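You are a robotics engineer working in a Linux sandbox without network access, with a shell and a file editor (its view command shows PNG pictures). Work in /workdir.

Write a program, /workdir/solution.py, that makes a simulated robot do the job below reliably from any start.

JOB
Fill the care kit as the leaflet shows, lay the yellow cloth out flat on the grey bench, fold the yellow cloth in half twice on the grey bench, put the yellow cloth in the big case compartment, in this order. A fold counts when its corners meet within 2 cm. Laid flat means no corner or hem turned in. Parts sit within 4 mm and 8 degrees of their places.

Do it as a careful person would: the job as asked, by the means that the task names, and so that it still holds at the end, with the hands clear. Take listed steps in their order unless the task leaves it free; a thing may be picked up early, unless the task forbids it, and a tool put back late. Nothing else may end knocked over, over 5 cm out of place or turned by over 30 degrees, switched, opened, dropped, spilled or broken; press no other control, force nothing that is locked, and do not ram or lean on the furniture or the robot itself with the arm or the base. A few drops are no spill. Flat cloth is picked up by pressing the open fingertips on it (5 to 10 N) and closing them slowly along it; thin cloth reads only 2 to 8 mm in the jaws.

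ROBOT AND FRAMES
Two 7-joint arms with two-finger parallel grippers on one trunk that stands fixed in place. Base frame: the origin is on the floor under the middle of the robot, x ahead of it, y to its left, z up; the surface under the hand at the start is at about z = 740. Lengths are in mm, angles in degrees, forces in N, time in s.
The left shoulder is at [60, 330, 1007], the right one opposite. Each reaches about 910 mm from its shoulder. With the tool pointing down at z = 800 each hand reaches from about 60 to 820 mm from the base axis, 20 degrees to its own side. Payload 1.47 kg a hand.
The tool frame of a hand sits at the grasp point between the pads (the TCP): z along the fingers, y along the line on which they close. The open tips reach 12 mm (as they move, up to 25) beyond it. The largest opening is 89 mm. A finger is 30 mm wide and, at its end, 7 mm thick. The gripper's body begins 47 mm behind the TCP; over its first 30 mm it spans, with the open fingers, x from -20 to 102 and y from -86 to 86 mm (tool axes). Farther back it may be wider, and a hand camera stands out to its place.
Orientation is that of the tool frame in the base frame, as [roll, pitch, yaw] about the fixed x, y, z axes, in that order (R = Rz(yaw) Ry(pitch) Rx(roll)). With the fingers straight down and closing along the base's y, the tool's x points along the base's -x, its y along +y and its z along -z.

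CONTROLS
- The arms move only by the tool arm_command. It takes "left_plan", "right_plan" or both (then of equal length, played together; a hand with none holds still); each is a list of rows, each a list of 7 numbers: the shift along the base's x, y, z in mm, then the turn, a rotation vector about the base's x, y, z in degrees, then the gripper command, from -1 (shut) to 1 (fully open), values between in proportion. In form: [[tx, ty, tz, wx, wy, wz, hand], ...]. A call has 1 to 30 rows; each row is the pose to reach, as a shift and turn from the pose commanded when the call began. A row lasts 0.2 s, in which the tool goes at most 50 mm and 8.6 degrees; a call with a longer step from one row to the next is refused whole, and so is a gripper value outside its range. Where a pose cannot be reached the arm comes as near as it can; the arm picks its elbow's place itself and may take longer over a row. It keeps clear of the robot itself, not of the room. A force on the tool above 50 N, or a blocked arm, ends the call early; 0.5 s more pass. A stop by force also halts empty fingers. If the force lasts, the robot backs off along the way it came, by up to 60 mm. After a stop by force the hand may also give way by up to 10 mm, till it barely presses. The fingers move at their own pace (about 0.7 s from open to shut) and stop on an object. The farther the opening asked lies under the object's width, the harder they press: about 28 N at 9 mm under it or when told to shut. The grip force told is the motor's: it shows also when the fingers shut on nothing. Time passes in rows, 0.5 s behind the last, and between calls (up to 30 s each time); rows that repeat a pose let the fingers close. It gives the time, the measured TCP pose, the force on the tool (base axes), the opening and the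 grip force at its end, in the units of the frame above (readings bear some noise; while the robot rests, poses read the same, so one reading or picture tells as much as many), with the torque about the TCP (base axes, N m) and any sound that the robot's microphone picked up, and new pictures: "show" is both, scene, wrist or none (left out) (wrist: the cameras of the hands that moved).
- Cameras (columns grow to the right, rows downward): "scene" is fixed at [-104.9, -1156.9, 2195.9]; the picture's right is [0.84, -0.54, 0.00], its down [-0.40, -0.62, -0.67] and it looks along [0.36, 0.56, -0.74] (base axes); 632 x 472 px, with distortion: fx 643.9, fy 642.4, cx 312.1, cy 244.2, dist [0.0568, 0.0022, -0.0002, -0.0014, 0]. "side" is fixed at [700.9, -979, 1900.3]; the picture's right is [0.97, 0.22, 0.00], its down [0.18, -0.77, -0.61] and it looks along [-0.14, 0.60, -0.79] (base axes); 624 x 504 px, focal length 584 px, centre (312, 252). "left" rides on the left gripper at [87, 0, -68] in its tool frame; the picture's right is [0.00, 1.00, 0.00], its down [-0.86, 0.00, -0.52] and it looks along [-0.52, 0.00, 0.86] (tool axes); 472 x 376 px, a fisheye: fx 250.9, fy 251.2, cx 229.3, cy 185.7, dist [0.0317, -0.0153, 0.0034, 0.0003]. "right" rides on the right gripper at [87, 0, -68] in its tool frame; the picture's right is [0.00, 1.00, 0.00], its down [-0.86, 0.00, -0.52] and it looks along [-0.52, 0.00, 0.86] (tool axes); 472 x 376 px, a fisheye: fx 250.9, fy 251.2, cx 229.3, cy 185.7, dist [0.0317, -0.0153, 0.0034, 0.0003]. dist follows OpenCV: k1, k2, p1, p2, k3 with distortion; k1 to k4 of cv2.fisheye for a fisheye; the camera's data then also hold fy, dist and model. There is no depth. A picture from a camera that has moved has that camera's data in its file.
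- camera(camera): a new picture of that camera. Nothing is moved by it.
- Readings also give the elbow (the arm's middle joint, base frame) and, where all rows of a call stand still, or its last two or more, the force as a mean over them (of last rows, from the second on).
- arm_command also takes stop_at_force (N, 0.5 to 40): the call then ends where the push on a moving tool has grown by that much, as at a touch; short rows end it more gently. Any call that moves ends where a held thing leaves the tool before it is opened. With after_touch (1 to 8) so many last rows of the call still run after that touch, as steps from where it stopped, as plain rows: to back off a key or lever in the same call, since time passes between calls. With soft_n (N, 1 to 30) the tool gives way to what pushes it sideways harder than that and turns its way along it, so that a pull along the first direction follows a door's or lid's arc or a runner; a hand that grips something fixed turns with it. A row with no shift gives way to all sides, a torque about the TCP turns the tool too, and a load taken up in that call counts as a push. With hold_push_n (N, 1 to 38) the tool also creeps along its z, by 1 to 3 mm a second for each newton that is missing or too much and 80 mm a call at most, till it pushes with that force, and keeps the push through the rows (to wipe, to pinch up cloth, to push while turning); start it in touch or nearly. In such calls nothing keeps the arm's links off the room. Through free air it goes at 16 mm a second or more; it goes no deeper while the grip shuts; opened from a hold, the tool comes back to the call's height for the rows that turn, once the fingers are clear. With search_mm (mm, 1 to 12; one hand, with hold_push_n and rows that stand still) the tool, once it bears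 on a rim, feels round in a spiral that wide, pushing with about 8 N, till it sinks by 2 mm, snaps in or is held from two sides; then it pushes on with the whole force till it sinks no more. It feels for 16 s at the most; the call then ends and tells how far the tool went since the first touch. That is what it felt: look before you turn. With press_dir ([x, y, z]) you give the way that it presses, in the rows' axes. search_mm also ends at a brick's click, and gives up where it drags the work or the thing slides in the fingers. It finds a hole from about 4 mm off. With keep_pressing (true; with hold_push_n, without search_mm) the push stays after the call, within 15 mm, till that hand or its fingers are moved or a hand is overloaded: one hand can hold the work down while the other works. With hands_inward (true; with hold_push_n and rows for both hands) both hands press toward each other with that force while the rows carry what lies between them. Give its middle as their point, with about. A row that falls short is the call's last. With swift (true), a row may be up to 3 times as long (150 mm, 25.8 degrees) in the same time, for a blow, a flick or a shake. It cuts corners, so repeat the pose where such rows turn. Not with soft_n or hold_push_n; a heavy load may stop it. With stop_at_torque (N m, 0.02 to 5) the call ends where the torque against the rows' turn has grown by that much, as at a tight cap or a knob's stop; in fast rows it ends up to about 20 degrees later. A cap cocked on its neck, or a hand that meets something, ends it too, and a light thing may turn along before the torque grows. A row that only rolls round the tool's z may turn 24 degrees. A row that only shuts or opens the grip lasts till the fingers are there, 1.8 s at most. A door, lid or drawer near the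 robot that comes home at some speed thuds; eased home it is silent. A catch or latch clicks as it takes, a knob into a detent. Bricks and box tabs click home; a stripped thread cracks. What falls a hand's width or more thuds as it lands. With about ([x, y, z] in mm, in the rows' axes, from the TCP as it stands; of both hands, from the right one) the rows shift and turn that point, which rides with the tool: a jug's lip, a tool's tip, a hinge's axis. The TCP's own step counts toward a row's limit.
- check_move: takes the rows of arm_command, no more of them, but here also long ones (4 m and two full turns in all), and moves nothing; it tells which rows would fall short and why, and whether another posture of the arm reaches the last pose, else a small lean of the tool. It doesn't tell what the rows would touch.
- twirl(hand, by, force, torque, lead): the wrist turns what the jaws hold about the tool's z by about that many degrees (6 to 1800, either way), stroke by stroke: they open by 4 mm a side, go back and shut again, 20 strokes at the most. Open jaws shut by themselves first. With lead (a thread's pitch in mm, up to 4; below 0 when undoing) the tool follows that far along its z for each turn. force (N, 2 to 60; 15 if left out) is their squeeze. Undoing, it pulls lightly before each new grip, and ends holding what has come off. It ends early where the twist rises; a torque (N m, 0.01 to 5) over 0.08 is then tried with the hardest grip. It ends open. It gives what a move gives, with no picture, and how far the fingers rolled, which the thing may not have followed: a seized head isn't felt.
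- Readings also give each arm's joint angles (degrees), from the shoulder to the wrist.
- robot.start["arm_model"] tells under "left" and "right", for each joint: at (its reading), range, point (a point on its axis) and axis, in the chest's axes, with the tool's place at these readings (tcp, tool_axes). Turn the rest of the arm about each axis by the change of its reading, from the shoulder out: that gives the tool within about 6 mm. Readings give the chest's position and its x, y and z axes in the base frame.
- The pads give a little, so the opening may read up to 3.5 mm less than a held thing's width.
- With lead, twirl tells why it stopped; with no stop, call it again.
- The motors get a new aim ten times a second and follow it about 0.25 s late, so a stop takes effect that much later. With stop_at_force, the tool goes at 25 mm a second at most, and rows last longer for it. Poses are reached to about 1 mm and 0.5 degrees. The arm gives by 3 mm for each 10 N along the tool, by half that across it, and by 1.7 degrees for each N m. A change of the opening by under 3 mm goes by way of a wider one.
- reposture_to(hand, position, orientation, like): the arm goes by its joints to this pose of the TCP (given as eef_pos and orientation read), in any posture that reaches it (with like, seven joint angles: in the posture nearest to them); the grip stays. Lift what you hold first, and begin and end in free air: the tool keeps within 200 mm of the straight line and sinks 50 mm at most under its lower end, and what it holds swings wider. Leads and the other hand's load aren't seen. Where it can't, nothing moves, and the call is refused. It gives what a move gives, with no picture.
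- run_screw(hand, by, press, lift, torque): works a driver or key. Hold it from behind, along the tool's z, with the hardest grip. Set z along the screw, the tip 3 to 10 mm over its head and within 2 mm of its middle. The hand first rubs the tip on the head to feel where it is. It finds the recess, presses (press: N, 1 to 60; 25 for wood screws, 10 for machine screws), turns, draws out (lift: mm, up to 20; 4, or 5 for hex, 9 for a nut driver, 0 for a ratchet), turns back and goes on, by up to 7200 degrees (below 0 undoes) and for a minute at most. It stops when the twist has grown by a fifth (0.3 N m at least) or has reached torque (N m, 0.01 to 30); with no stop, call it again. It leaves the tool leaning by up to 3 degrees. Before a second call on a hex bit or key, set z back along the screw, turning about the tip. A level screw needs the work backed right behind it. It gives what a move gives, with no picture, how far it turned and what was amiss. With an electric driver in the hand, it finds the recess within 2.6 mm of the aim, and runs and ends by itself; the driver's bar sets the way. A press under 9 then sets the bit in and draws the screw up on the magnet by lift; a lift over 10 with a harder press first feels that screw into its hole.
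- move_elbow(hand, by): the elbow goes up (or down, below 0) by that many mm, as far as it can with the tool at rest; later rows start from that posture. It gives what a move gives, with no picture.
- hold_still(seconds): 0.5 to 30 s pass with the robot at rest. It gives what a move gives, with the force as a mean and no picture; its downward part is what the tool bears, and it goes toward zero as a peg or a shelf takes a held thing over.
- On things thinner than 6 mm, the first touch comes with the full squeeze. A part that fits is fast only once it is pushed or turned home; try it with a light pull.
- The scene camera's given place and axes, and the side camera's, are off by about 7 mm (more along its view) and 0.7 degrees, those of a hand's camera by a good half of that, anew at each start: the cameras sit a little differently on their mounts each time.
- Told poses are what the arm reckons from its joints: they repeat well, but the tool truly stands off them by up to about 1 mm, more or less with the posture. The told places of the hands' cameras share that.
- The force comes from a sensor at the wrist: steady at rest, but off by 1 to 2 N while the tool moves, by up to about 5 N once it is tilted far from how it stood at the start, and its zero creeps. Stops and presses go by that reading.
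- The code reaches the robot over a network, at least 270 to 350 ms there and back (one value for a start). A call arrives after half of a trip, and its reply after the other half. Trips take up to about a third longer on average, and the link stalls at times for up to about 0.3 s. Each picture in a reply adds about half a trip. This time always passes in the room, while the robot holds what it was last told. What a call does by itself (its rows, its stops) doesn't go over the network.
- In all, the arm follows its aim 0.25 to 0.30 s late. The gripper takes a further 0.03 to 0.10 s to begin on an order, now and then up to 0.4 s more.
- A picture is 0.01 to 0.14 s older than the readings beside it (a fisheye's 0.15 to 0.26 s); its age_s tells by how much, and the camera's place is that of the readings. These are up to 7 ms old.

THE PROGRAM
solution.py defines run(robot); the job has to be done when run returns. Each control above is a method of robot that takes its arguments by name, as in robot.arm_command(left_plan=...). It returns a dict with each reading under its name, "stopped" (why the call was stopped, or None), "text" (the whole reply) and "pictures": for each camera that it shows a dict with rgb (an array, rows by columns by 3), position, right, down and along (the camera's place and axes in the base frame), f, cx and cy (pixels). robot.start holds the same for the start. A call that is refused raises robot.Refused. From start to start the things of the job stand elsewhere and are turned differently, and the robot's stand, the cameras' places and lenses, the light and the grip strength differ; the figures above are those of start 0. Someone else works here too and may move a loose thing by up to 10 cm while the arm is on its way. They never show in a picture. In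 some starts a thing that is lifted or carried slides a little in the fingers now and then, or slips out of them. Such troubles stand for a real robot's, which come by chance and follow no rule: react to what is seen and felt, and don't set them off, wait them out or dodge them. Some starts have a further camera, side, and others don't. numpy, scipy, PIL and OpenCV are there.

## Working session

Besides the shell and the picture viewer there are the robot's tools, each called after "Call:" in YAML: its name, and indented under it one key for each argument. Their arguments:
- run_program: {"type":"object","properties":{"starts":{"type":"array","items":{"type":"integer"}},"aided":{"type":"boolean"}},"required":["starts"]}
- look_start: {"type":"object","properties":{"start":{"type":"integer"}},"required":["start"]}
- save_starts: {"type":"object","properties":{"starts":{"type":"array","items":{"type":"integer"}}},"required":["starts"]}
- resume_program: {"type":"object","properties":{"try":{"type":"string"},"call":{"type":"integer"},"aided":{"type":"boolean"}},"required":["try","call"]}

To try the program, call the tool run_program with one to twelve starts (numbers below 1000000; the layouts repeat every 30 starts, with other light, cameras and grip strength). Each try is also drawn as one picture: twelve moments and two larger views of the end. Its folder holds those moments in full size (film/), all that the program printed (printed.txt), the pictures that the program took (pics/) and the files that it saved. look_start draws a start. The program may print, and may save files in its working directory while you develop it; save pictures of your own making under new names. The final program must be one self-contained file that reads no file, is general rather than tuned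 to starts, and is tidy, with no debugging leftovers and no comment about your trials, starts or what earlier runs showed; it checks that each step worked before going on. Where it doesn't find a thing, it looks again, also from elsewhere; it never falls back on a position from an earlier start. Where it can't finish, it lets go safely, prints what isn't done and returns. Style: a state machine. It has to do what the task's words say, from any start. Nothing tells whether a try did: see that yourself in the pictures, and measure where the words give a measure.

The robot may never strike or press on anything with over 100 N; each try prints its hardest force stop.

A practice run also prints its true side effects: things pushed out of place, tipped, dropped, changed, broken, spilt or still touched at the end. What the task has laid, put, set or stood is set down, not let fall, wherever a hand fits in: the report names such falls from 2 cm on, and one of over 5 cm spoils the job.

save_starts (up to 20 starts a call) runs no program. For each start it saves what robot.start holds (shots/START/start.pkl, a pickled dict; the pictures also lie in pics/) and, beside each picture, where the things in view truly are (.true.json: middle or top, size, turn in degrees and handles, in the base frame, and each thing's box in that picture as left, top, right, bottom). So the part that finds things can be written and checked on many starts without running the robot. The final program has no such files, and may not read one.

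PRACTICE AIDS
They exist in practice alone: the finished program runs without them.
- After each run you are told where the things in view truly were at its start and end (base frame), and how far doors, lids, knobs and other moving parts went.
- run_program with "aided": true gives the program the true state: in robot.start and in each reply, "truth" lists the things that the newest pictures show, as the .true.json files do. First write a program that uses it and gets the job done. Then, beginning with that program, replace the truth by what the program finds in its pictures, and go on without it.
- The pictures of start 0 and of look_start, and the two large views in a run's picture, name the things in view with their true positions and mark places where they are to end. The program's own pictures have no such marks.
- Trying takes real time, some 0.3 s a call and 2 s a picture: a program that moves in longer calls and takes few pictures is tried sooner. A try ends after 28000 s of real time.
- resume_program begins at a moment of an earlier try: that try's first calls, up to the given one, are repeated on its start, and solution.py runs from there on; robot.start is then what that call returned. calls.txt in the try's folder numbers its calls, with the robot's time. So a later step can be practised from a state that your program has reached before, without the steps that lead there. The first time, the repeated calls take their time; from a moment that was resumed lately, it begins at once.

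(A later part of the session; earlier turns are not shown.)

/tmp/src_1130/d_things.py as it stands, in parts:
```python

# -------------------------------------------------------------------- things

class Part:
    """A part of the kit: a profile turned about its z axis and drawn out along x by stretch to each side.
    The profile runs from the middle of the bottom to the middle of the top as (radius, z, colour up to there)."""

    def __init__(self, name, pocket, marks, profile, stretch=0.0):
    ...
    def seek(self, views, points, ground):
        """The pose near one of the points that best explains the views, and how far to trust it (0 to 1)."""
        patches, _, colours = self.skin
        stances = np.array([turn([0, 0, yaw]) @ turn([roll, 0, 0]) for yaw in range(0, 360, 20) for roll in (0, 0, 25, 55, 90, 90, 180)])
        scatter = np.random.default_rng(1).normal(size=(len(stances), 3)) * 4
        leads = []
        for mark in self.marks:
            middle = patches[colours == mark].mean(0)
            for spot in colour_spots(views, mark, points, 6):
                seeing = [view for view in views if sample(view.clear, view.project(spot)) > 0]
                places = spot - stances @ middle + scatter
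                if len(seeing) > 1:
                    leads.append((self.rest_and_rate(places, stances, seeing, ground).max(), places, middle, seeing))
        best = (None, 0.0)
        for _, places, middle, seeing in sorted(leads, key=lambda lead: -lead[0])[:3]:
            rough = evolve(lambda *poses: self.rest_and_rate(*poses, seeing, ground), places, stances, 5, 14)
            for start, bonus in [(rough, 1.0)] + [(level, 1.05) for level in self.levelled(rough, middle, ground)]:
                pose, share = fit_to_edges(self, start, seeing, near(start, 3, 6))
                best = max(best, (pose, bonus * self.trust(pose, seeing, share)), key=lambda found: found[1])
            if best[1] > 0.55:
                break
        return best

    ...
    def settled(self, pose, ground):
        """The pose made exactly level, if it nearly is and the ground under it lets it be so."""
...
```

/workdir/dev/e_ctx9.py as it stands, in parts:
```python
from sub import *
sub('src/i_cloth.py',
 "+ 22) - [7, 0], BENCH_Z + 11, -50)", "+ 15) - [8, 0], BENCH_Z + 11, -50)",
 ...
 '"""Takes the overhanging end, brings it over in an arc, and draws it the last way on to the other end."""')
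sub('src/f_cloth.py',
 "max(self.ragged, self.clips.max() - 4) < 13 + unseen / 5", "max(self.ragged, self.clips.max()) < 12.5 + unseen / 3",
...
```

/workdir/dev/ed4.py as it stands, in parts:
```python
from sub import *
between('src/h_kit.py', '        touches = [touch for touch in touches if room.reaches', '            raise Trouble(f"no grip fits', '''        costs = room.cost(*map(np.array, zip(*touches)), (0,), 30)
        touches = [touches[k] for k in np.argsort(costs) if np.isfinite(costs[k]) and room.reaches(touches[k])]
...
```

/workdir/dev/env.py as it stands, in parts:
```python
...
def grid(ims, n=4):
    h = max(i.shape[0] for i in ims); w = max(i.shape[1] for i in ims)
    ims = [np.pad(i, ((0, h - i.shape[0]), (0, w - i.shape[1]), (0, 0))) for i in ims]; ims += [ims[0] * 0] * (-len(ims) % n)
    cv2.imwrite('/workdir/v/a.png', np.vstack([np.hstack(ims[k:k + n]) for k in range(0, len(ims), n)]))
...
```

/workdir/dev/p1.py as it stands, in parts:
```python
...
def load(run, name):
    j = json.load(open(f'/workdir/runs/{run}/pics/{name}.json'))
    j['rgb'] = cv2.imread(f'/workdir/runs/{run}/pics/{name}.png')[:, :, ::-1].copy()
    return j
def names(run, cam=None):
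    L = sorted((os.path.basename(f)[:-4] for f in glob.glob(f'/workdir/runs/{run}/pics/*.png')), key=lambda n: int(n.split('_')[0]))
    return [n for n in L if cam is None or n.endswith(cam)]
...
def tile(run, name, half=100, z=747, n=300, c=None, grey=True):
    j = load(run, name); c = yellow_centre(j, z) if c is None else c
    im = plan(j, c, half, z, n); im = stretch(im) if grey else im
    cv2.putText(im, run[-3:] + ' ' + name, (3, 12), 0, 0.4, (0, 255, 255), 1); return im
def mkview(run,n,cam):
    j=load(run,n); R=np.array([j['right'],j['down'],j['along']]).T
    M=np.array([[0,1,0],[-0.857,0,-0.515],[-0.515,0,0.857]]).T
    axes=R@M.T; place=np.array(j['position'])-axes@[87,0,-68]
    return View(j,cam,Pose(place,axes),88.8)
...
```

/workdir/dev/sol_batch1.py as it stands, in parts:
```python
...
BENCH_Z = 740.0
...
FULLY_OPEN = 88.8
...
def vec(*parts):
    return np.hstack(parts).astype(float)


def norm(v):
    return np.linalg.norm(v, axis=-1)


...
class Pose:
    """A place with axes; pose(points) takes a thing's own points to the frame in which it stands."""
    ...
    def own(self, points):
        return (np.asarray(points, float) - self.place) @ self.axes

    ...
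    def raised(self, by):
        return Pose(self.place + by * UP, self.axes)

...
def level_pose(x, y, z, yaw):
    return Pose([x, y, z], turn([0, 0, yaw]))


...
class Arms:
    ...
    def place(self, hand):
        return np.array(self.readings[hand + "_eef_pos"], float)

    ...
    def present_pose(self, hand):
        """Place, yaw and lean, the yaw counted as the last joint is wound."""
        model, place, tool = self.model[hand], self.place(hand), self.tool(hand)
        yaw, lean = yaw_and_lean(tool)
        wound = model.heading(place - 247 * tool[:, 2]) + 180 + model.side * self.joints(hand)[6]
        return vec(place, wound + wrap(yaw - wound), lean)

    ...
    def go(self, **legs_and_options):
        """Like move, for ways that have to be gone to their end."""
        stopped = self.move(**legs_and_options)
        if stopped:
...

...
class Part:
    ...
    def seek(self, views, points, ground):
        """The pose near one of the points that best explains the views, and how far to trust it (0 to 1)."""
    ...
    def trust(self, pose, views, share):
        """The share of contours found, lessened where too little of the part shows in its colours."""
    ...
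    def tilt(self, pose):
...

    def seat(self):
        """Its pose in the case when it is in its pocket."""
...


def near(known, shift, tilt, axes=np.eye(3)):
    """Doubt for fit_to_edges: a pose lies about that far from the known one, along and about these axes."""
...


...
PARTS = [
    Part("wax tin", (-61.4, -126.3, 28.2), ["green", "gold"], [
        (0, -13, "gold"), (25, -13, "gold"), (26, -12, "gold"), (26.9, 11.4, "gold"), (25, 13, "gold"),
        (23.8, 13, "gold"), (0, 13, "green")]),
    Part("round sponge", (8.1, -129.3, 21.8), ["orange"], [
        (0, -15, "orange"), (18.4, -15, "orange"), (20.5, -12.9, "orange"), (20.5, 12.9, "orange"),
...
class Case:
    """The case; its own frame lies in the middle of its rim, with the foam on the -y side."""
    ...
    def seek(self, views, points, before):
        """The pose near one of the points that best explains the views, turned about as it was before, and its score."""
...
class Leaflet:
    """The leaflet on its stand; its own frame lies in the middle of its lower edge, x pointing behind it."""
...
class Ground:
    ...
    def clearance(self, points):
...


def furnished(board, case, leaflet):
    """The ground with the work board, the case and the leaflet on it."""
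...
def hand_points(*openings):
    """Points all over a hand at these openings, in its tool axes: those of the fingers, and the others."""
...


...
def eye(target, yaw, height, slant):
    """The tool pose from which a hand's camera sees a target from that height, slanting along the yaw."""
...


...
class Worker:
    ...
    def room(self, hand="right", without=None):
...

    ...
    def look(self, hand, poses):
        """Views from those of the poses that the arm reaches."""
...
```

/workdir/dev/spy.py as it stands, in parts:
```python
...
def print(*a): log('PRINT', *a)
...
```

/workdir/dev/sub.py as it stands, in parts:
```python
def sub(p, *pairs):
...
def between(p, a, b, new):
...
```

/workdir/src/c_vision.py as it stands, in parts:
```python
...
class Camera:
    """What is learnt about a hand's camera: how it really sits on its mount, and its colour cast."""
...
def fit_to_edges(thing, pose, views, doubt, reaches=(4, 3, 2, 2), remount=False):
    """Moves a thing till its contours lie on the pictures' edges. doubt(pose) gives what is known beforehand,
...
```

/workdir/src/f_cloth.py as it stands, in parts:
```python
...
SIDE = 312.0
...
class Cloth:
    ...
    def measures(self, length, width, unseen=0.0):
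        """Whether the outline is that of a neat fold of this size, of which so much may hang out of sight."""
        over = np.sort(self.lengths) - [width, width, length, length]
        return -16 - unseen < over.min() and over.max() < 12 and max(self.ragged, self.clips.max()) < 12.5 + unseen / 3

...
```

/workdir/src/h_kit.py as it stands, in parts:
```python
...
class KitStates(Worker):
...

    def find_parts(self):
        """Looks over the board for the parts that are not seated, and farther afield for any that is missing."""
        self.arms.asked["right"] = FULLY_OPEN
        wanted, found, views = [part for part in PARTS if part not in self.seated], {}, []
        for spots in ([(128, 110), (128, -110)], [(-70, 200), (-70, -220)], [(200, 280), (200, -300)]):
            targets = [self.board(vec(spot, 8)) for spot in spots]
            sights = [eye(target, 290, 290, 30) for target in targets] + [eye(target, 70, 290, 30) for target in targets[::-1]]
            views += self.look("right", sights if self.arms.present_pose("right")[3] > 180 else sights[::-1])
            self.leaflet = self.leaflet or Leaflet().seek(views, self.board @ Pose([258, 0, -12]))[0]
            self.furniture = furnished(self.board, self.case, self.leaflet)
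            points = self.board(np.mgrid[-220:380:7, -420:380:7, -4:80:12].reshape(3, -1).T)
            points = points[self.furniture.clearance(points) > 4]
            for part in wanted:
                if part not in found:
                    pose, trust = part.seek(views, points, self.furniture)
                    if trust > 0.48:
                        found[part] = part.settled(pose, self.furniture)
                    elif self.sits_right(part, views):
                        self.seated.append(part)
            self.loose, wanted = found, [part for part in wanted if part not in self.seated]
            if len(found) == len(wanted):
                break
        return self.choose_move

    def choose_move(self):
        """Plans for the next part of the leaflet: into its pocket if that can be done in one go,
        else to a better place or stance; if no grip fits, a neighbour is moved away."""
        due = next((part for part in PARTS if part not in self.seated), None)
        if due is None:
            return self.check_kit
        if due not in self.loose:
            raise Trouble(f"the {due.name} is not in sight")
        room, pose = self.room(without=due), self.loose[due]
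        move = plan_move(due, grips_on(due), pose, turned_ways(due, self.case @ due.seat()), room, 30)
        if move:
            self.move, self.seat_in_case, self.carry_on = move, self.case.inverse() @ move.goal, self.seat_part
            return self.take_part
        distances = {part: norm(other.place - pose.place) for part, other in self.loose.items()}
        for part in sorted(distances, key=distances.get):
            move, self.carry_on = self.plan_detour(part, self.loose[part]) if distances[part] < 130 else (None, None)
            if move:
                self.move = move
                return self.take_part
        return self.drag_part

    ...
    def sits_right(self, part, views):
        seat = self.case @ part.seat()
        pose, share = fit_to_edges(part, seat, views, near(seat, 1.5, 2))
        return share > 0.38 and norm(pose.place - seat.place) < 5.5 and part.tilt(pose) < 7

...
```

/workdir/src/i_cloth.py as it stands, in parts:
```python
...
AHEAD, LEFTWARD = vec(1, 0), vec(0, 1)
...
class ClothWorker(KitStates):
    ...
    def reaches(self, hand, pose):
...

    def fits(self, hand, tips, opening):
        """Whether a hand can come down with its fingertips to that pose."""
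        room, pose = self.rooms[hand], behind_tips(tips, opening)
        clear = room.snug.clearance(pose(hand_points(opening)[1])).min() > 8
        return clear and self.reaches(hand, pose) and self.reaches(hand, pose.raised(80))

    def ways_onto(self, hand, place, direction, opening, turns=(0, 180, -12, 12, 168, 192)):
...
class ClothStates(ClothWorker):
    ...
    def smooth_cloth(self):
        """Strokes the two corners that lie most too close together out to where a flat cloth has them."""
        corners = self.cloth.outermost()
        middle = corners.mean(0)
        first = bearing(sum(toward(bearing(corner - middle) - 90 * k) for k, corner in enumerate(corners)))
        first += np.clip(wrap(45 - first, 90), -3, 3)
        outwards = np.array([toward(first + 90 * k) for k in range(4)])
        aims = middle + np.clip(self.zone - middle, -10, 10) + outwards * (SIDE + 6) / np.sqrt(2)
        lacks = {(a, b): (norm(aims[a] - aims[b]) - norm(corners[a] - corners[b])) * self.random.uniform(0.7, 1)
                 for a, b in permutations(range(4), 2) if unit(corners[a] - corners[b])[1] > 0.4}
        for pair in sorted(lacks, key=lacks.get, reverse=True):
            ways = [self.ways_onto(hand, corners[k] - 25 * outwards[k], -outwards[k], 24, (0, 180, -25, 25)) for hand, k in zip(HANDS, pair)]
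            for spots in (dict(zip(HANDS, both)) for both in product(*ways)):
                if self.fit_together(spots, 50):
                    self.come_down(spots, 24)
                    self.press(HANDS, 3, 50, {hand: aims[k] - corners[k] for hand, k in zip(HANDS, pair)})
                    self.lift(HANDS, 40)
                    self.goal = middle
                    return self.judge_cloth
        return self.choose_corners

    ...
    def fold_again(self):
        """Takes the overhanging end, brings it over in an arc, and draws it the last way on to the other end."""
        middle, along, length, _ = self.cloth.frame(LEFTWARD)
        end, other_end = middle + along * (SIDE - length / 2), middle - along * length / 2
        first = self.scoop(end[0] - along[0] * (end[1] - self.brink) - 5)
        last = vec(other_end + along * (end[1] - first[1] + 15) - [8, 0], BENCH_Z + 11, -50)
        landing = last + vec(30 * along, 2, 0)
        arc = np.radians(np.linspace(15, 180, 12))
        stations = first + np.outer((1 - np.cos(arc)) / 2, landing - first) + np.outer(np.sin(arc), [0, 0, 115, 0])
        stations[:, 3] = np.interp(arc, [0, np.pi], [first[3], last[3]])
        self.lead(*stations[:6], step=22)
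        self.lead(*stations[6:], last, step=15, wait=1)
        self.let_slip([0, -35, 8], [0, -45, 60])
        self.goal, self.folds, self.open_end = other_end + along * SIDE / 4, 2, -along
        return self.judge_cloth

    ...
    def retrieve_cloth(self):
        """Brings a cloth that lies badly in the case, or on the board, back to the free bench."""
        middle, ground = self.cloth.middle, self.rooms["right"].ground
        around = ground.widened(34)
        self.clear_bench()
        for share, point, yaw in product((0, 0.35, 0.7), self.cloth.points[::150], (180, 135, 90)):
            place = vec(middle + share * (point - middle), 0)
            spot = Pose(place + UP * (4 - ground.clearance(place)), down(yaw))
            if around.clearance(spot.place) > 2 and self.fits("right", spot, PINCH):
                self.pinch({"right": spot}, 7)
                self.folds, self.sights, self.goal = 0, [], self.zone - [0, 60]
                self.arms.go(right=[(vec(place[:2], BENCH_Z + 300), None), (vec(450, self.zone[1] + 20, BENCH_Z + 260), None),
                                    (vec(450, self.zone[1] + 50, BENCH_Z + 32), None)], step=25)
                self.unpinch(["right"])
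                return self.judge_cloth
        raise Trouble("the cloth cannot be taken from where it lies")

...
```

View /workdir/v/a.png

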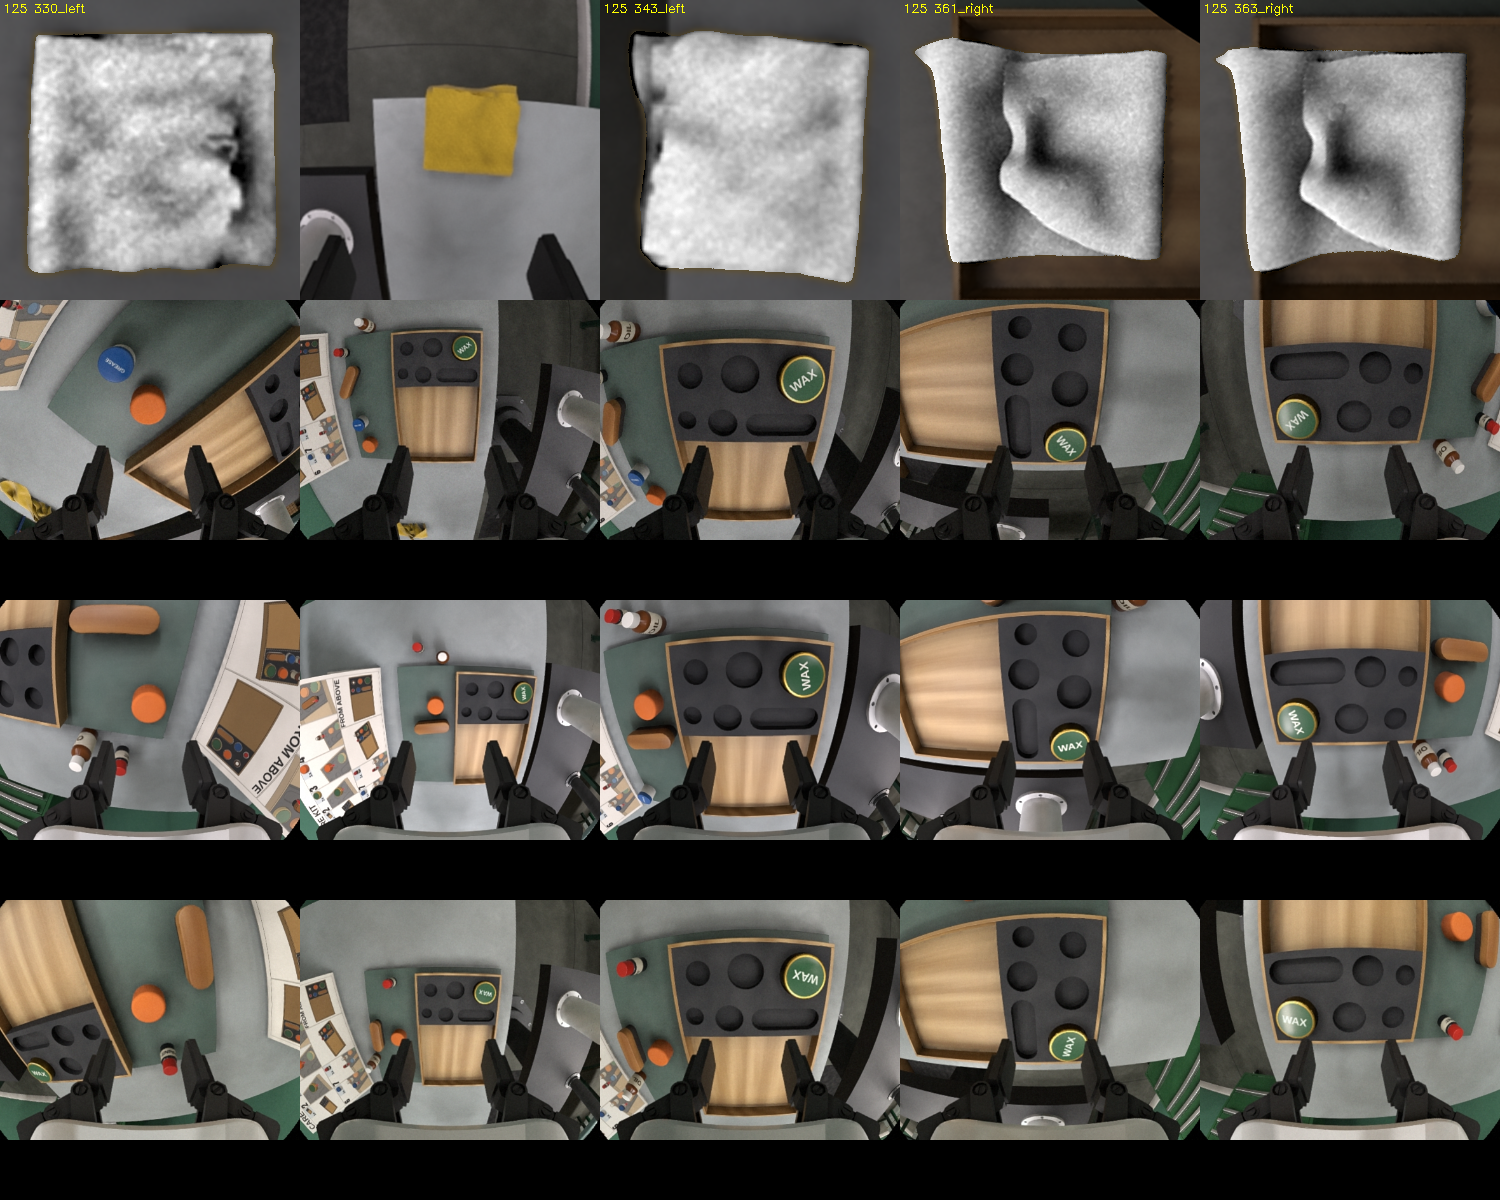

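```bash
cd /workdir; export OMP_NUM_THREADS=1; cat > dev/p9.py <<'EOF'
exec(open('/workdir/dev/p1.py').read())
CASE={120:(343,-400),121:(443,-300),122:(493,-350),123:(343,-250),124:(343,-350),125:(343,-250),126:(343,-350),127:(343,-250),128:(443,-200),129:(393,-350),130:(443,-250),131:(443,-250)}
s=int(sys.argv[1]); run=f'055_start{s}'; R=[n for n in names(run,'right') if not n.startswith('000')]; cam=Camera()
V=[mkview(run,n,cam) for n in R[:4]]
shape=Case([]); case=level_pose(*CASE[s],782,0); on_rim = near(case, [50, 50, 0.05], [0.03, 0.03, 20])
case,_=fit_to_edges(shape,case,V,on_rim,(14,8),remount=True); shape.open_pockets=PARTS
case,q=fit_to_edges(shape,case,V,on_rim,(4,2,2),remount=True)
board=case@Pose([72,0,-30]); V=[mkview(run,n,cam) for n in R[4:8]]
leaf=Leaflet().seek(V,board@Pose([258,0,-12]))[0]; fur=furnished(board,case,leaf)
points=board(np.mgrid[-220:380:7,-420:380:7,-4:80:12].reshape(3,-1).T); points=points[fur.clearance(points)>4]
out=[]
for p in PARTS:
    pose,t=p.seek(V,points,fur); seat=case@p.seat(); ps,sh=fit_to_edges(p,seat,V,near(seat,1.5,2))
    out.append(f'{p.name.split()[-1]} {t:.2f} (empty {sh:.2f}/{p.trust(ps,V,sh):.2f})')
print(s,round(q,2),*out)
if s==120:
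    p=PARTS[3]; J=[n for n in R if int(n.split('_')[0])>160 and abs(load(run,n)['position'][2]-1050)<3]; print(J[:24])
    for k in range(0,24,4):
        V=[mkview(run,n,cam) for n in J[k:k+4]]; pose,t=p.seek(V,points,fur); seat=case@p.seat(); ps,sh=fit_to_edges(p,seat,V,near(seat,1.5,2))
        print(J[k],pose and pose.place.round(),pose and round(p.tilt(pose)),round(t,2),'pocket',round(sh,2),round(p.trust(ps,V,sh),2),norm(ps.place-seat.place).round(1), 'colour', p.trust(pose,V,1))
EOF
nproc; for s in 120 121 122 123 124 125 126 127 128 129 130 131; do timeout 100 python dev/p9.py $s & done; wait; python - <<'EOF'
import re,glob,collections
D=collections.defaultdict(list)
for f in sorted(glob.glob('/workdir/runs/048_*/log.txt')+glob.glob('/workdir/runs/050_*/log.txt')):
    L=open(f).read().split('\n')
    for a,b in zip(L,L[1:]):
        m=re.search(r'fit (\w+ \w+) .*share ([\d.]+) trust ([\d.]+)',a)
        if m and 'sits_right' in b and 'True' in b: D[m[1]].append((float(m[3]),float(m[2])))
for k,v in D.items(): print(k,len(v),sorted(v)[:4])
EOF
grep -n -A16 "^COLOURS" src/c_vision.py; sed -n 1,8p src/e_grips.py; grep -n -A14 "def hand_boxes" src/*.py
```

```text
1
127 0.97 tin 0.82 (empty 0.25/0.00) sponge 1.01 (empty 0.22/0.00) bottle 0.78 (empty 0.18/0.01) brush 0.80 (empty 0.40/0.00) tub 0.99 (empty 0.21/0.00) bottle 0.84 (empty 0.28/0.17)
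128 0.97 tin 0.81 (empty 0.27/0.00) sponge 0.94 (empty 0.28/0.00) bottle 0.83 (empty 0.27/0.01) brush 0.93 (empty 0.43/0.00) tub 0.86 (empty 0.27/0.00) bottle 0.84 (empty 0.25/0.12)
122 0.98 tin 0.86 (empty 0.26/0.00) sponge 0.88 (empty 0.21/0.00) bottle 0.79 (empty 0.23/0.01) brush 0.85 (empty 0.38/0.00) tub 0.85 (empty 0.24/0.00) bottle 0.77 (empty 0.29/0.24)
126 0.97 tin 0.73 (empty 0.26/0.00) sponge 0.93 (empty 0.29/0.00) bottle 0.87 (empty 0.19/0.01) brush 0.86 (empty 0.41/0.00) tub 0.96 (empty 0.24/0.00) bottle 0.84 (empty 0.20/0.14)
123 0.97 tin 0.85 (empty 0.25/0.00) sponge 0.77 (empty 0.25/0.00) bottle 0.88 (empty 0.20/0.01) brush 0.80 (empty 0.40/0.00) tub 0.77 (empty 0.22/0.00) bottle 0.74 (empty 0.30/0.19)
124 0.95 tin 0.86 (empty 0.24/0.00) sponge 0.95 (empty 0.30/0.00) bottle 0.87 (empty 0.18/0.01) brush 0.95 (empty 0.37/0.00) tub 0.92 (empty 0.21/0.00) bottle 0.86 (empty 0.22/0.17)
125 0.97 tin 0.81 (empty 0.24/0.00) sponge 0.90 (empty 0.20/0.00) bottle 0.87 (empty 0.17/0.01) brush 0.79 (empty 0.39/0.00) tub 0.89 (empty 0.19/0.00) bottle 0.84 (empty 0.28/0.20)
131 0.98 tin 0.69 (empty 0.27/0.00) sponge 0.94 (empty 0.20/0.00) bottle 0.84 (empty 0.22/0.01) brush 0.67 (empty 0.40/0.00) tub 0.96 (empty 0.20/0.00) bottle 0.74 (empty 0.30/0.18)
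129 0.97 tin 0.74 (empty 0.22/0.00) sponge 0.92 (empty 0.22/0.00) bottle 0.74 (empty 0.14/0.00) brush 0.94 (empty 0.39/0.00) tub 0.76 (empty 0.21/0.00) bottle 0.69 (empty 0.17/0.13)
130 0.98 tin 0.76 (empty 0.26/0.00) sponge 0.87 (empty 0.25/0.00) bottle 0.87 (empty 0.18/0.00) brush 1.00 (empty 0.45/0.00) tub 0.84 (empty 0.24/0.00) bottle 0.84 (empty 0.30/0.16)
121 0.95 tin 0.75 (empty 0.22/0.00) sponge 0.95 (empty 0.22/0.00) bottle 0.78 (empty 0.17/0.01) brush 0.87 (empty 0.38/0.00) tub 0.79 (empty 0.22/0.00) bottle 0.73 (empty 0.24/0.19)
120 0.95 tin 0.34 (empty 0.22/0.00) sponge 0.89 (empty 0.26/0.00) bottle 0.89 (empty 0.18/0.01) brush 0.94 (empty 0.37/0.00) tub 0.89 (empty 0.22/0.00) bottle 0.82 (empty 0.20/0.15)
['196_right', '199_right', '202_right', '204_right', '210_right', '212_right', '215_right', '218_right', '263_right', '265_right', '269_right', '271_right', '287_right', '289_right', '292_right', '295_right', '310_right', '312_right', '315_right', '317_right', '332_right', '334_right', '337_right', '339_right']
196_right [ 249. -317.  792.] 108 0.65 pocket 0.41 0.0 4.4 colour 1
210_right [ 202. -319.  778.] 42 0.53 pocket 0.38 0.0 4.2 colour 1
263_right [ 248. -331.  791.] 107 0.61 pocket 0.39 0.0 4.3 colour 1
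287_right [ 252. -318.  796.] 151 0.57 pocket 0.41 0.0 4.7 colour 1
310_right [ 198. -375.  775.] 42 0.43 pocket 0.38 0.0 4.3 colour 1
332_right [ 252. -337.  796.] 153 0.59 pocket 0.4 0.0 4.5 colour 1
wax tin 24 [(0.3, 0.61), (0.41, 0.56), (0.44, 0.82), (0.51, 0.74)]
round sponge 24 [(0.71, 0.71), (0.72, 0.72), (0.72, 0.72), (0.72, 0.72)]
oil bottle 24 [(0.59, 0.59), (0.6, 0.6), (0.61, 0.61), (0.65, 0.65)]
saddle brush 22 [(0.83, 0.83), (0.86, 0.86), (0.88, 0.88), (0.88, 0.88)]
grease tub 22 [(0.37, 0.73), (0.7, 0.7), (0.7, 0.7), (0.71, 0.71)]
paint bottle 22 [(0.55, 0.55), (0.57, 0.57), (0.57, 0.57), (0.59, 0.59)]
27:COLOURS = {
28-    "orange": ((15, 23), (65, 95), (25, 150), 1.0), "handle": ((22, 30), (47, 69), (22, 90), 1.0),
29-    "brown": ((13, 28), (48, 95), (8, 48), 1.0), "label": ((26, 62), (10, 26), (22, 150), 0.5),
30-    "blue": ((208, 226), (45, 95), (15, 150), 1.0), "red": ((-8, 10), (58, 95), (20, 150), 1.0),
31-    "green": ((115, 150), (32, 70), (15, 60), 1.0), "gold": ((36, 68), (38, 90), (8, 150), 1.0),
32-    "white": ((-180, 180), (-9, 13), (28, 150), 0.15), "black": ((-180, 180), (-9, 110), (-9, 25), 0.4),
33-    "foam": ((-180, 180), (-9, 16), (5, 32), 1.0), "wood": ((25, 37), (28, 50), (35, 150), 1.0),
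34-    "paper": ((0, 50), (4, 30), (35, 150), 1.0), "bench": ((-180, 180), (-9, 4), (25, 150), 1.0),
35-    "bristle": ((-20, 50), (9, 45), (2, 30), 0.7), "yellow": ((36, 68), (44, 150), (14, 250), 1.0),
36-}
37-
38-
39-class Camera:
40-    """What is learnt about a hand's camera: how it really sits on its mount, and its colour cast."""
41-
42-    def __init__(self):
43-        self.mount = np.zeros(6)


# --------------------------------------------------------------------- grips

END_GRIP = 28.0


def hand_points(*openings):
src/c_vision.py:5:def hand_boxes(opening):
src/c_vision.py-6-    """Boxes that enclose a hand, in its tool axes: fingertips, fingers, joints, links, body, motor, camera, wrist."""
src/c_vision.py-7-    tip, half = tip_reach(opening), opening / 2
src/c_vision.py-8-    boxes = [((-15, half, tip - 13), (15, half + 7, tip)), ((-15, half, tip - 42), (15, half + 12, tip - 13)),
src/c_vision.py-9-             ((-16, half, -60), (16, half + 20, tip - 42)), ((-16, half / 2, -75), (16, 58 + 0.32 * opening, tip - 60))]
src/c_vision.py-10-    boxes = [box for (x0, y0, z0), (x1, y1, z1) in boxes for box in (((x0, y0, z0), (x1, y1, z1)), ((x0, -y1, z0), (x1, -y0, z1)))]
src/c_vision.py-11-    return np.array(boxes + [((-25, -53, -155), (30, 53, -47)), ((-57, -35, -120), (-25, 35, -83)),
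src/c_vision.py-12-                             ((30, -16, -100), (105, 16, -50)), ((-40, -40, -300), (40, 40, -155))], float)
src/c_vision.py-13-
src/c_vision.py-14-
src/c_vision.py-15-def surface(boxes, spacing):
src/c_vision.py-16-    """Points all over the faces of some boxes."""
src/c_vision.py-17-    points = []
src/c_vision.py-18-    for low, high in boxes:
src/c_vision.py-19-        grid = np.stack(np.meshgrid(*(np.linspace(a, b, int((b - a) / spacing) + 2) for a, b in zip(low, high))), -1).reshape(-1, 3)
```

```bash
cd /workdir/dev; cat > e_ctx9b.py <<'EOF'
from sub import *
sub('src/i_cloth.py',
 """        clear = room.snug.clearance(pose(hand_points(opening)[1])).min() > 8
        return clear and self.reaches(hand, pose) and self.reaches(hand, pose.raised(80))
""", """        fingers, others = (room.snug.clearance(pose(points)).min() for points in hand_points(opening))
        return fingers > -3 and others > 8 and self.reaches(hand, pose) and self.reaches(hand, pose.raised(80))
""",
 """outwards * (SIDE + 6) / np.sqrt(2)
""", """outwards * (SIDE + 6) / np.sqrt(2)
        aims += LEFTWARD * max(self.board.place[1] + 220 - aims[:, 1].min(), 0)
""",
 "+ 15) - [8, 0], BENCH_Z + 11, -50)", "+ 9) - [7, 0], BENCH_Z + 14, -47)",
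 "landing = last + vec(30 * along, 2, 0)", "landing = last + vec(18 * along, 2, 0)",
 """                self.folds, self.sights, self.goal = 0, [], self.zone - [0, 60]
                self.arms.go(right=[(vec(place[:2], BENCH_Z + 300), None), (vec(450, self.zone[1] + 20, BENCH_Z + 260), None),
                                    (vec(450, self.zone[1] + 50, BENCH_Z + 32), None)], step=25)
""", """                self.folds, self.sights, self.goal = 0, [], vec(420, min(self.zone[1], 150))
                self.arms.go(right=[(vec(place[:2], BENCH_Z + 300), None), (vec(self.goal + [0, 20], BENCH_Z + 240), None),
                                    (vec(self.goal + [0, 60], BENCH_Z + 32), None)], step=25)
""")
sub('src/f_cloth.py', "< 12.5 + unseen / 3", "< 14 + unseen / 4")
sub('src/d_things.py', "            if best[1] > 0.55:", "            if best[1] > SURE:",
 "# -------------------------------------------------------------------- things\n\n", "# -------------------------------------------------------------------- things\n\nDOUBTFUL, SURE = 0.48, 0.66\n\n\n")
between('src/h_kit.py', "    def find_parts(self):", "    def choose_move(self):", '''    def find_parts(self):
        """Looks over the board for the parts that are not seated, and farther afield for any that is missing or doubtful."""
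        self.arms.asked["right"] = FULLY_OPEN
        trusts, found, views = {part: DOUBTFUL for part in PARTS if part not in self.seated}, {}, []
        x, y, _ = self.board.own(self.HANDOVER)
        for spots in ([(128, 110), (128, -110)], [(-70, 200), (-70, -220)], [(200, 280), (200, -300)], [(x, y + 80), (x, y - 20)]):
            targets = [self.board(vec(spot, 8)) for spot in spots]
            sights = [eye(target, 290, 290, 30) for target in targets] + [eye(target, 70, 290, 30) for target in targets[::-1]]
            views += self.look("right", sights if self.arms.present_pose("right")[3] > 180 else sights[::-1])
            self.leaflet = self.leaflet or Leaflet().seek(views, self.board @ Pose([258, 0, -12]))[0]
            self.furniture = furnished(self.board, self.case, self.leaflet)
            points = self.board(np.mgrid[-220:380:7, -420:max(380, spots[0][1] + 200):7, -4:80:12].reshape(3, -1).T)
            points = points[self.furniture.clearance(points) > 4]
            for part in trusts:
                pose, trust = part.seek(views, points, self.furniture)
                if trust > trusts[part]:
                    found[part], trusts[part] = part.settled(pose, self.furniture), trust
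                elif part not in found and self.sits_right(part, views):
                    self.seated.append(part)
            self.loose, trusts = found, {part: trust for part, trust in trusts.items() if trust < SURE and part not in self.seated}
            if not trusts:
                break
        return self.choose_move

''')
sub('src/h_kit.py', "        return share > 0.38 and norm(", "        return share > 0.38 and part.trust(pose, views, 1.0) > 0.25 and norm(")
EOF
python e_ctx9b.py; cd ..; export OMP_NUM_THREADS=1; ./mk clothonly; (timeout 250 python dev/mock3.py 2 8 0 5 2>&1 | cut -c1-600 | tail -30); ./mk kitonly; (timeout 250 python dev/mock2.py 0 3 2>&1 | grep -v File | tail -12); ./mk res5
```

```text
2 [ 493. -350.] rows 2658 cpu 4 Not done: seating the wax tin, seating the round sponge, seating the oil bottle, sea fetch_ fetch_ fetch_ fetch_ fetch_ lay_ou smooth smooth zonezone [526.  7
8 [ 443. -200.] rows 2859 cpu 5 Not done: seating the wax tin, seating the round sponge, seating the oil bottle, sea fetch_ fetch_ fetch_ fetch_ fetch_ fetch_ lay_ou smooth smooth zonezone [502. 22
0 [ 343. -400.] rows 2202 cpu 3 Not done: seating the wax tin, seating the round sponge, seating the oil bottle, sea fetch_ lay_ou smooth smooth zonezone [466.  2
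5 [ 343. -250.] rows 2582 cpu 4 Not done: seating the wax tin, seating the round sponge, seating the oil bottle, sea fetch_ fetch_ fetch_ fetch_ lay_ou smooth smooth zonezone [450. 17
0 rows 1415 cpu 2 KIT DONE | PRINT CRASH Traceback (most recent call last):
TypeError: unsupported format string passed to NoneType.__format__

CPU 2.765404761
 hand_over hand_over
3 rows 1948 cpu 7 seat_part: the right hand fell short | check_kit: the right hand fell short | KIT DONE | PRINT CRASH Traceback (most recent call last):
TypeError: unsupported format string passed to NoneType.__format__

CPU 10.329475627
 set_aside set_aside set_aside set_aside
```

Call:
resume_program:
  try: "051_start112"
  call: 98
  aided: true

```text
start 112: the program ran to its end; ended at 273 s after 9 calls; force stops 0; side effects: none; picture: runs/056_start112/film.png
truly, at the start (base frame, mm): wax tin middle [648.0, -43.0, 759.0], turned 99.0 degrees; round sponge middle [615.0, -172.0, 767.0], turned 135.0 degrees; oil bottle middle [702.0, -453.0, 778.0], turned 82.0 degrees; grease tub middle [597.0, -338.0, 770.0], turned -170.0 degrees; paint bottle middle [641.0, -411.0, 777.0], turned -117.0 degrees; saddle brush middle [693.0, -241.0, 768.0], turned 70.0 degrees; yellow cloth middle [532.0, 327.0, 756.0], its own corners [[414.0, 295.0, 741.0], [502.0, 319.0, 742.0], [657.0, 418.0, 741.0], [552.0, 258.0, 741.0]], 25% lying open; grey bench top [685.0, -50.0, 740.0], turned -90.0 degrees; big case compartment top [443.0, -187.0, 757.0], turned -90.0 degrees; care kit case middle [443.0, -250.0, 767.0], turned -90.0 degrees; care kit work board middle [515.0, -250.0, 746.0], turned -90.0 degrees; care kit leaflet middle [881.0, -222.0, 873.0], turned -91.0 degrees
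truly, at the end (base frame, mm): wax tin middle [648.0, -43.0, 759.0], turned 99.0 degrees; round sponge middle [615.0, -172.0, 767.0], turned 135.0 degrees; oil bottle middle [702.0, -453.0, 778.0], turned 82.0 degrees; grease tub middle [597.0, -338.0, 770.0], turned -170.0 degrees; paint bottle middle [641.0, -411.0, 777.0], turned -117.0 degrees; saddle brush middle [693.0, -241.0, 768.0], turned 70.0 degrees; yellow cloth middle [409.0, 370.0, 744.0], its own corners [[334.0, 297.0, 741.0], [353.0, 294.0, 742.0], [344.0, 290.0, 742.0], [336.0, 304.0, 741.0]], 24% lying open; grey bench top [685.0, -50.0, 740.0], turned -90.0 degrees; big case compartment top [443.0, -187.0, 757.0], turned -90.0 degrees; care kit case middle [443.0, -250.0, 767.0], turned -90.0 degrees; care kit work board middle [515.0, -250.0, 746.0], turned -90.0 degrees
```

```bash
cd /workdir; export OMP_NUM_THREADS=1; for r in 052 053 054 056; do echo == $r; grep -n "last = \|landing = " runs/${r}_start112/solution.py; grep -m1 -A1 "see_cloth" runs/${r}_start112/log.txt | cut -c1-230; done; grep "#" runs/056_start112/log.txt | cut -c1-150; grep "#" runs/054_start112/log.txt | head -6 | cut -c1-150; grep -B8 -A14 "#98 " runs/051_start112/log.txt | cut -c1-200; cat > dev/p10.py <<'EOF'
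exec(open('/workdir/dev/p1.py').read())
ims=[]
for r in sys.argv[1:]:
    run=f'{r}_start112'; L=[n for n in names(run,'left') if not n.startswith('000')]; print(L)
    ims+=[tile(run,n,c=np.array([412,380]),half=110) for n in L[:2]]
grid(ims,4)
EOF
python dev/p10.py 052 053 054 056
```

```text
== 052
2002:        last = vec(other_end + along * (end[1] - first[1] + 20) - [10, 0], BENCH_Z + 12, -38)
   > see_cloth f2 cover 0.24 whole True len [154, 155, 159, 153] rag 3.4 clip 12.6 quad [[336, 309], [490, 298], [497, 452], [338, 462]] h [0, 0, 9, 2] tips (339,307,747):0.92 (338,461,749):0.85 (474,297,747):0.70 (493,315,747):0.
        TRUE 0.26 z758 [[337, 314, 741], [347, 309, 743], [336, 308, 743], [339, 321, 740]] GAPS 03:7 12:11 01:11 23:13 02:6 13:14 cpu0.1
== 053
2002:        last = vec(other_end + along * (end[1] - first[1] + 20) - [10, 0], BENCH_Z + 12, -38)
   > see_cloth f2 cover 0.24 whole True len [153, 160, 159, 153] rag 9.9 clip 20.6 quad [[336, 303], [489, 289], [496, 449], [336, 456]] h [0, 0, 5, 5] tips (494,312,747):0.87 (342,301,747):0.84 (339,455,752):0.81 (495,449,752):0.
        TRUE 0.26 z770 [[337, 312, 741], [350, 303, 742], [339, 301, 742], [339, 319, 740]] GAPS 03:7 12:11 01:15 23:18 02:11 13:19 cpu0.1
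== 054
2002:        last = vec(other_end + along * (end[1] - first[1] + 22) - [7, 0], BENCH_Z + 11, -50)
2003:        landing = last + vec(30 * along, 2, 0)
   > see_cloth f2 cover 0.24 whole True len [150, 153, 158, 155] rag 3.3 clip 3.0 quad [[340, 314], [490, 313], [496, 466], [338, 469]] h [0, 0, 7, 1] tips (493,313,747):0.81 (339,313,747):0.78 (338,469,748):0.67 (496,466,754):0.4
        TRUE 0.26 z759 [[337, 314, 741], [344, 325, 743], [340, 321, 744], [339, 320, 741]] GAPS 03:6 12:5 01:13 23:3 02:8 13:7 cpu0.1
== 056
2006:        last = vec(other_end + along * (end[1] - first[1] + 9) - [7, 0], BENCH_Z + 14, -47)
2007:        landing = last + vec(18 * along, 2, 0)
   > see_cloth f2 cover 0.24 whole True len [150, 153, 158, 155] rag 3.3 clip 11.4 quad [[337, 290], [487, 288], [491, 440], [333, 445]] h [0, 0, 10, 3] tips (333,444,750):0.84 (491,300,747):0.81 (337,298,747):0.69 (490,439,757):0
        TRUE 0.24 z767 [[334, 297, 741], [353, 294, 742], [344, 290, 742], [336, 304, 741]] GAPS 03:7 12:9 01:19 23:16 02:12 13:19 cpu0.1
  #1 [249.1 r28] arm_com   L [412.0, 479.9, 886.1] y-180 j7 -29 w2.1 F[0.0, 0.1, -0.7] 
  #2 [254.1 r46] arm_com   L [410.0, 319.8, 772.0] y180 j7 72 w2.1 F[-0.5, -0.2, 0.5] 
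  #3 [260.2 r42] arm_com   L [409.9, 319.9, 772.0] y180 j7 72 w8.5 F[-0.5, -0.5, 0.2] 
  #4 [262.0 r14] arm_com   L [410.0, 329.8, 780.8] y180 j7 70 w36.1 F[-0.3, -0.5, 0.1] 
  #5 [264.8 r17] arm_com   L [409.5, 284.5, 841.2] y180 j7 64 w35.6 F[-0.5, -0.1, 0.1] 
  #6 [269.7 r9] arm_com   L [477.3, 360.1, 1086.7] y-90 j7 86 w88.8 F[-0.1, -0.1, 0.0] 
  #7 [None r2] camera left shot0 
  #8 [272.6 r4] arm_com   L [328.4, 360.2, 1085.9] y-90 j7 74 w88.8 F[-0.2, 0.1, -0.1] 
  #9 [None r2] camera left shot1 
  #1 [249.1 r33] arm_com   L [412.4, 492.1, 884.7] y-180 j7 -28 w2.1 F[0.2, 0.1, -0.5] 
  #2 [254.3 r58] arm_com   L [410.0, 331.3, 767.8] y180 j7 74 w2.1 F[-0.4, -0.2, 0.3] 
  #3 [255.9 r12] arm_com   L [409.9, 331.4, 767.8] y180 j7 74 w8.5 F[-0.5, -0.4, 0.4] 
  #4 [257.8 r15] arm_com   L [410.1, 341.5, 777.8] y180 j7 72 w36.1 F[-0.5, -0.1, 0.3] 
  #5 [260.6 r13] arm_com   L [409.4, 296.1, 837.8] y-180 j7 66 w36.1 F[-0.5, -0.4, 0.3] 
  #6 [265.7 r7] arm_com   L [478.1, 360.1, 1086.5] y-90 j7 86 w88.8 F[-0.3, -0.1, -0.1] 
STATE choose_step
STATE slide_strip
STATE fold_again
  #93 [231.7 r7] arm_com   L [416.6, 647.3, 911.6] y180 j7 -31 w80.0 F[-0.1, -0.4, -0.4] 
  #94 [235.6 r6] repostu   L [416.6, 647.4, 911.8] y180 j7 -57 w80.0 F[0.1, 0.1, -0.4] 
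  #95 [237.3 r2] arm_com   L [415.2, 647.0, 761.3] y-180 j7 -64 w80.0 F[-0.4, 0.0, -0.5] 
  #96 [239.4 r3] arm_com   L [417.1, 600.6, 738.9] y-180 j7 -66 w80.0 F[-0.1, 0.3, -0.3] 
  #97 [242.7 r16] arm_com   L [415.6, 589.5, 781.9] y180 j7 -64 w80.0 F[0.2, -0.1, -0.6] 
  #98 [245.7 r29] arm_com   L [416.5, 619.4, 756.7] y180 j7 -65 w2.8 F[-0.6, -1.1, 5.6] 
   > scoop (array([416.4, 598.9, 742.4,  55. ]), 2.8) cpu0.1
  #99 [248.9 r38] arm_com   L [410.9, 478.4, 884.4] y-180 j7 -33 w2.1 F[-0.1, 0.1, -0.4] 
  #100 [253.6 r50] arm_com   L [407.5, 334.3, 772.2] y-180 j7 65 w2.1 F[-0.5, -0.3, 0.1] 
  #101 [259.8 r43] arm_com   L [407.3, 334.5, 772.3] y-180 j7 65 w8.5 F[-0.4, -0.4, 0.2] 
  #102 [261.6 r14] arm_com   L [407.1, 344.9, 779.8] y-180 j7 63 w36.1 F[-0.6, -0.2, 0.2] 
  #103 [264.5 r17] arm_com   L [407.5, 300.0, 840.5] y-180 j7 53 w35.6 F[-0.5, 0.0, 0.3] 
STATE judge_cloth
  #104 [269.1 r6] arm_com   L [477.6, 360.5, 1086.1] y-90 j7 85 w88.8 F[-0.2, 0.0, -0.1] 
  #105 [None r2] camera left shot28 
  #106 [272.0 r3] arm_com   L [327.7, 359.6, 1086.1] y-90 j7 72 w88.8 F[-0.1, -0.1, -0.2] 
  #107 [None r2] camera left shot29 
   > see_cloth f2 cover 0.24 whole True len [154, 159, 159, 149] rag 3.7 clip 20.6 quad [[334, 311], [487, 291], [497, 449], [338, 460]] h [0, 0, 7, 2] tips (338,306,747):0.93 (339,459,749):0.89 (492,
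        TRUE 0.26 z771 [[336, 315, 741], [343, 309, 742], [334, 307, 743], [338, 322, 740]] GAPS 03:7 12:9 01:9 23:15 02:8 13:14 cpu0.1
STATE choose_step
['135_left', '137_left', '145_left', '147_left', '155_left', '157_left']
['135_left', '137_left', '145_left', '148_left', '156_left', '158_left']
['135_left', '137_left']
['135_left', '137_left']
```

View /workdir/v/a.png

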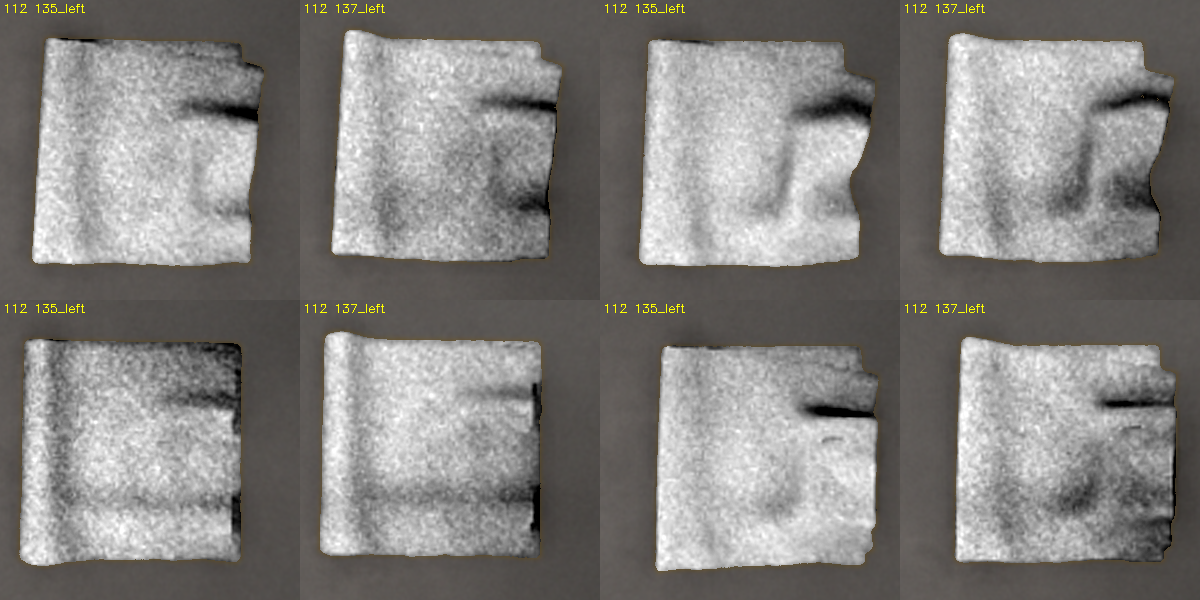

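```bash
cd /workdir; export OMP_NUM_THREADS=1; cat > dev/p11.py <<'EOF'
import glob,re,os
for d in sorted(glob.glob('/workdir/runs/055_*')+glob.glob('/workdir/runs/05[01]_*')):
    C=[l.split() for l in open(d+'/calls.txt') if l[0].isdigit()]; t=[float(c[1]) for c in C]; k=[c[3][0] for c in C]
    D=[0]+[round(b-a,1) for a,b in zip(t,t[1:])]; out=[]
    for i in range(len(D)-8):
        if all(x=='a' for x in k[i:i+7]) and 2.8<D[i]<4.6 and 2.8<D[i+1]<3.6 and 2.8<D[i+2]<3.9 and 4.2<D[i+3]<5.8 and 1.5<D[i+5]<2.3 and 2.4<D[i+6]<3.3: out.append(D[i:i+7])
    if out: print(d[14:],out)
EOF
python dev/p11.py; sed -n 1,3p runs/056_start112/calls.txt; tail -9 runs/056_start112/calls.txt; ls runs/056_start112/film runs/054_start112/film; python - <<'EOF'
import cv2,glob,numpy as np
rows=[]
for r in ('056','054'):
    F=sorted(glob.glob(f'/workdir/runs/{r}_start112/film/*.png')); print(cv2.imread(F[0]).shape)
EOF
```

```text
050_start61 [[3.2, 3.1, 3.2, 4.7, 1.4, 1.9, 2.9]]
050_start64 [[3.2, 3.1, 3.3, 4.6, 1.7, 1.8, 2.8]]
050_start66 [[3.3, 3.2, 3.4, 4.8, 6.1, 1.9, 3.0]]
050_start67 [[3.3, 3.0, 3.4, 4.7, 1.5, 1.9, 2.8]]
050_start71 [[3.3, 3.0, 3.3, 4.7, 1.4, 1.9, 2.8]]
050_start72 [[3.4, 3.2, 3.3, 4.7, 1.5, 2.0, 2.9]]
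050_start75 [[3.2, 3.1, 3.2, 4.6, 1.4, 1.9, 2.8]]
050_start76 [[3.3, 3.0, 3.4, 4.7, 1.8, 1.8, 2.9]]
050_start79 [[3.3, 3.0, 3.3, 4.7, 1.4, 1.9, 2.9]]
050_start80 [[3.4, 3.2, 3.3, 4.7, 1.6, 1.9, 3.0]]
051_start101 [[3.2, 3.1, 3.3, 4.7, 1.5, 1.9, 2.8]]
051_start105 [[3.3, 3.1, 3.3, 4.7, 1.5, 1.9, 2.9]]
051_start110 [[4.1, 3.0, 3.3, 4.8, 1.5, 1.8, 3.0]]
051_start112 [[3.3, 3.0, 3.2, 4.7, 6.2, 1.8, 2.9], [3.2, 3.0, 3.3, 4.6, 1.4, 1.8, 2.9]]
051_start116 [[3.2, 3.1, 3.2, 4.7, 6.1, 1.9, 2.8]]
051_start92 [[3.3, 3.1, 3.3, 4.7, 1.4, 1.9, 2.9]]
051_start93 [[3.2, 3.1, 3.2, 4.8, 1.5, 1.8, 3.0]]
055_start121 [[3.4, 3.1, 3.4, 5.2, 1.5, 1.9, 2.9]]
055_start122 [[3.3, 3.1, 3.2, 5.3, 1.5, 1.9, 2.9]]
055_start123 [[3.3, 3.3, 3.3, 5.3, 1.5, 1.9, 3.0]]
055_start124 [[3.3, 3.3, 3.4, 5.3, 1.4, 1.9, 2.9]]
055_start125 [[3.3, 3.0, 3.4, 5.4, 1.7, 1.9, 2.8], [3.2, 3.1, 3.3, 5.3, 1.2, 1.9, 2.9]]
055_start126 [[3.3, 3.1, 3.3, 5.3, 1.5, 1.9, 2.9]]
055_start127 [[3.3, 3.1, 3.3, 5.4, 1.8, 1.9, 2.8]]
055_start128 [[3.3, 3.1, 3.3, 5.3, 1.5, 1.9, 2.9]]
055_start129 [[3.3, 3.0, 3.3, 5.3, 1.5, 1.8, 2.9]]
055_start130 [[3.2, 3.1, 3.3, 5.2, 1.6, 1.9, 2.8]]
055_start131 [[4.1, 3.1, 3.4, 5.3, 1.5, 1.9, 2.8]]
1 2.3 s arm_command
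2 9.2 s reposture_to
3 14.9 s reposture_to
99 249.1 s arm_command
100 254.1 s arm_command
101 260.2 s arm_command
102 262.0 s arm_command
103 264.8 s arm_command
104 269.7 s arm_command
105 270.0 s camera
106 272.6 s arm_command
107 272.9 s camera
runs/054_start112/film:
00_243s.png
01_243s.png
02_243s.png
03_256s.png
04_256s.png
05_256s.png
06_256s.png
07_256s.png
08_256s.png
09_269s.png
10_269s.png
11_269s.png

runs/056_start112/film:
00_0s.png
01_20s.png
02_34s.png
03_58s.png
04_75s.png
05_99s.png
06_113s.png
07_141s.png
08_173s.png
09_203s.png
10_232s.png
11_273s.png
(400, 640, 3)
(400, 640, 3)
```

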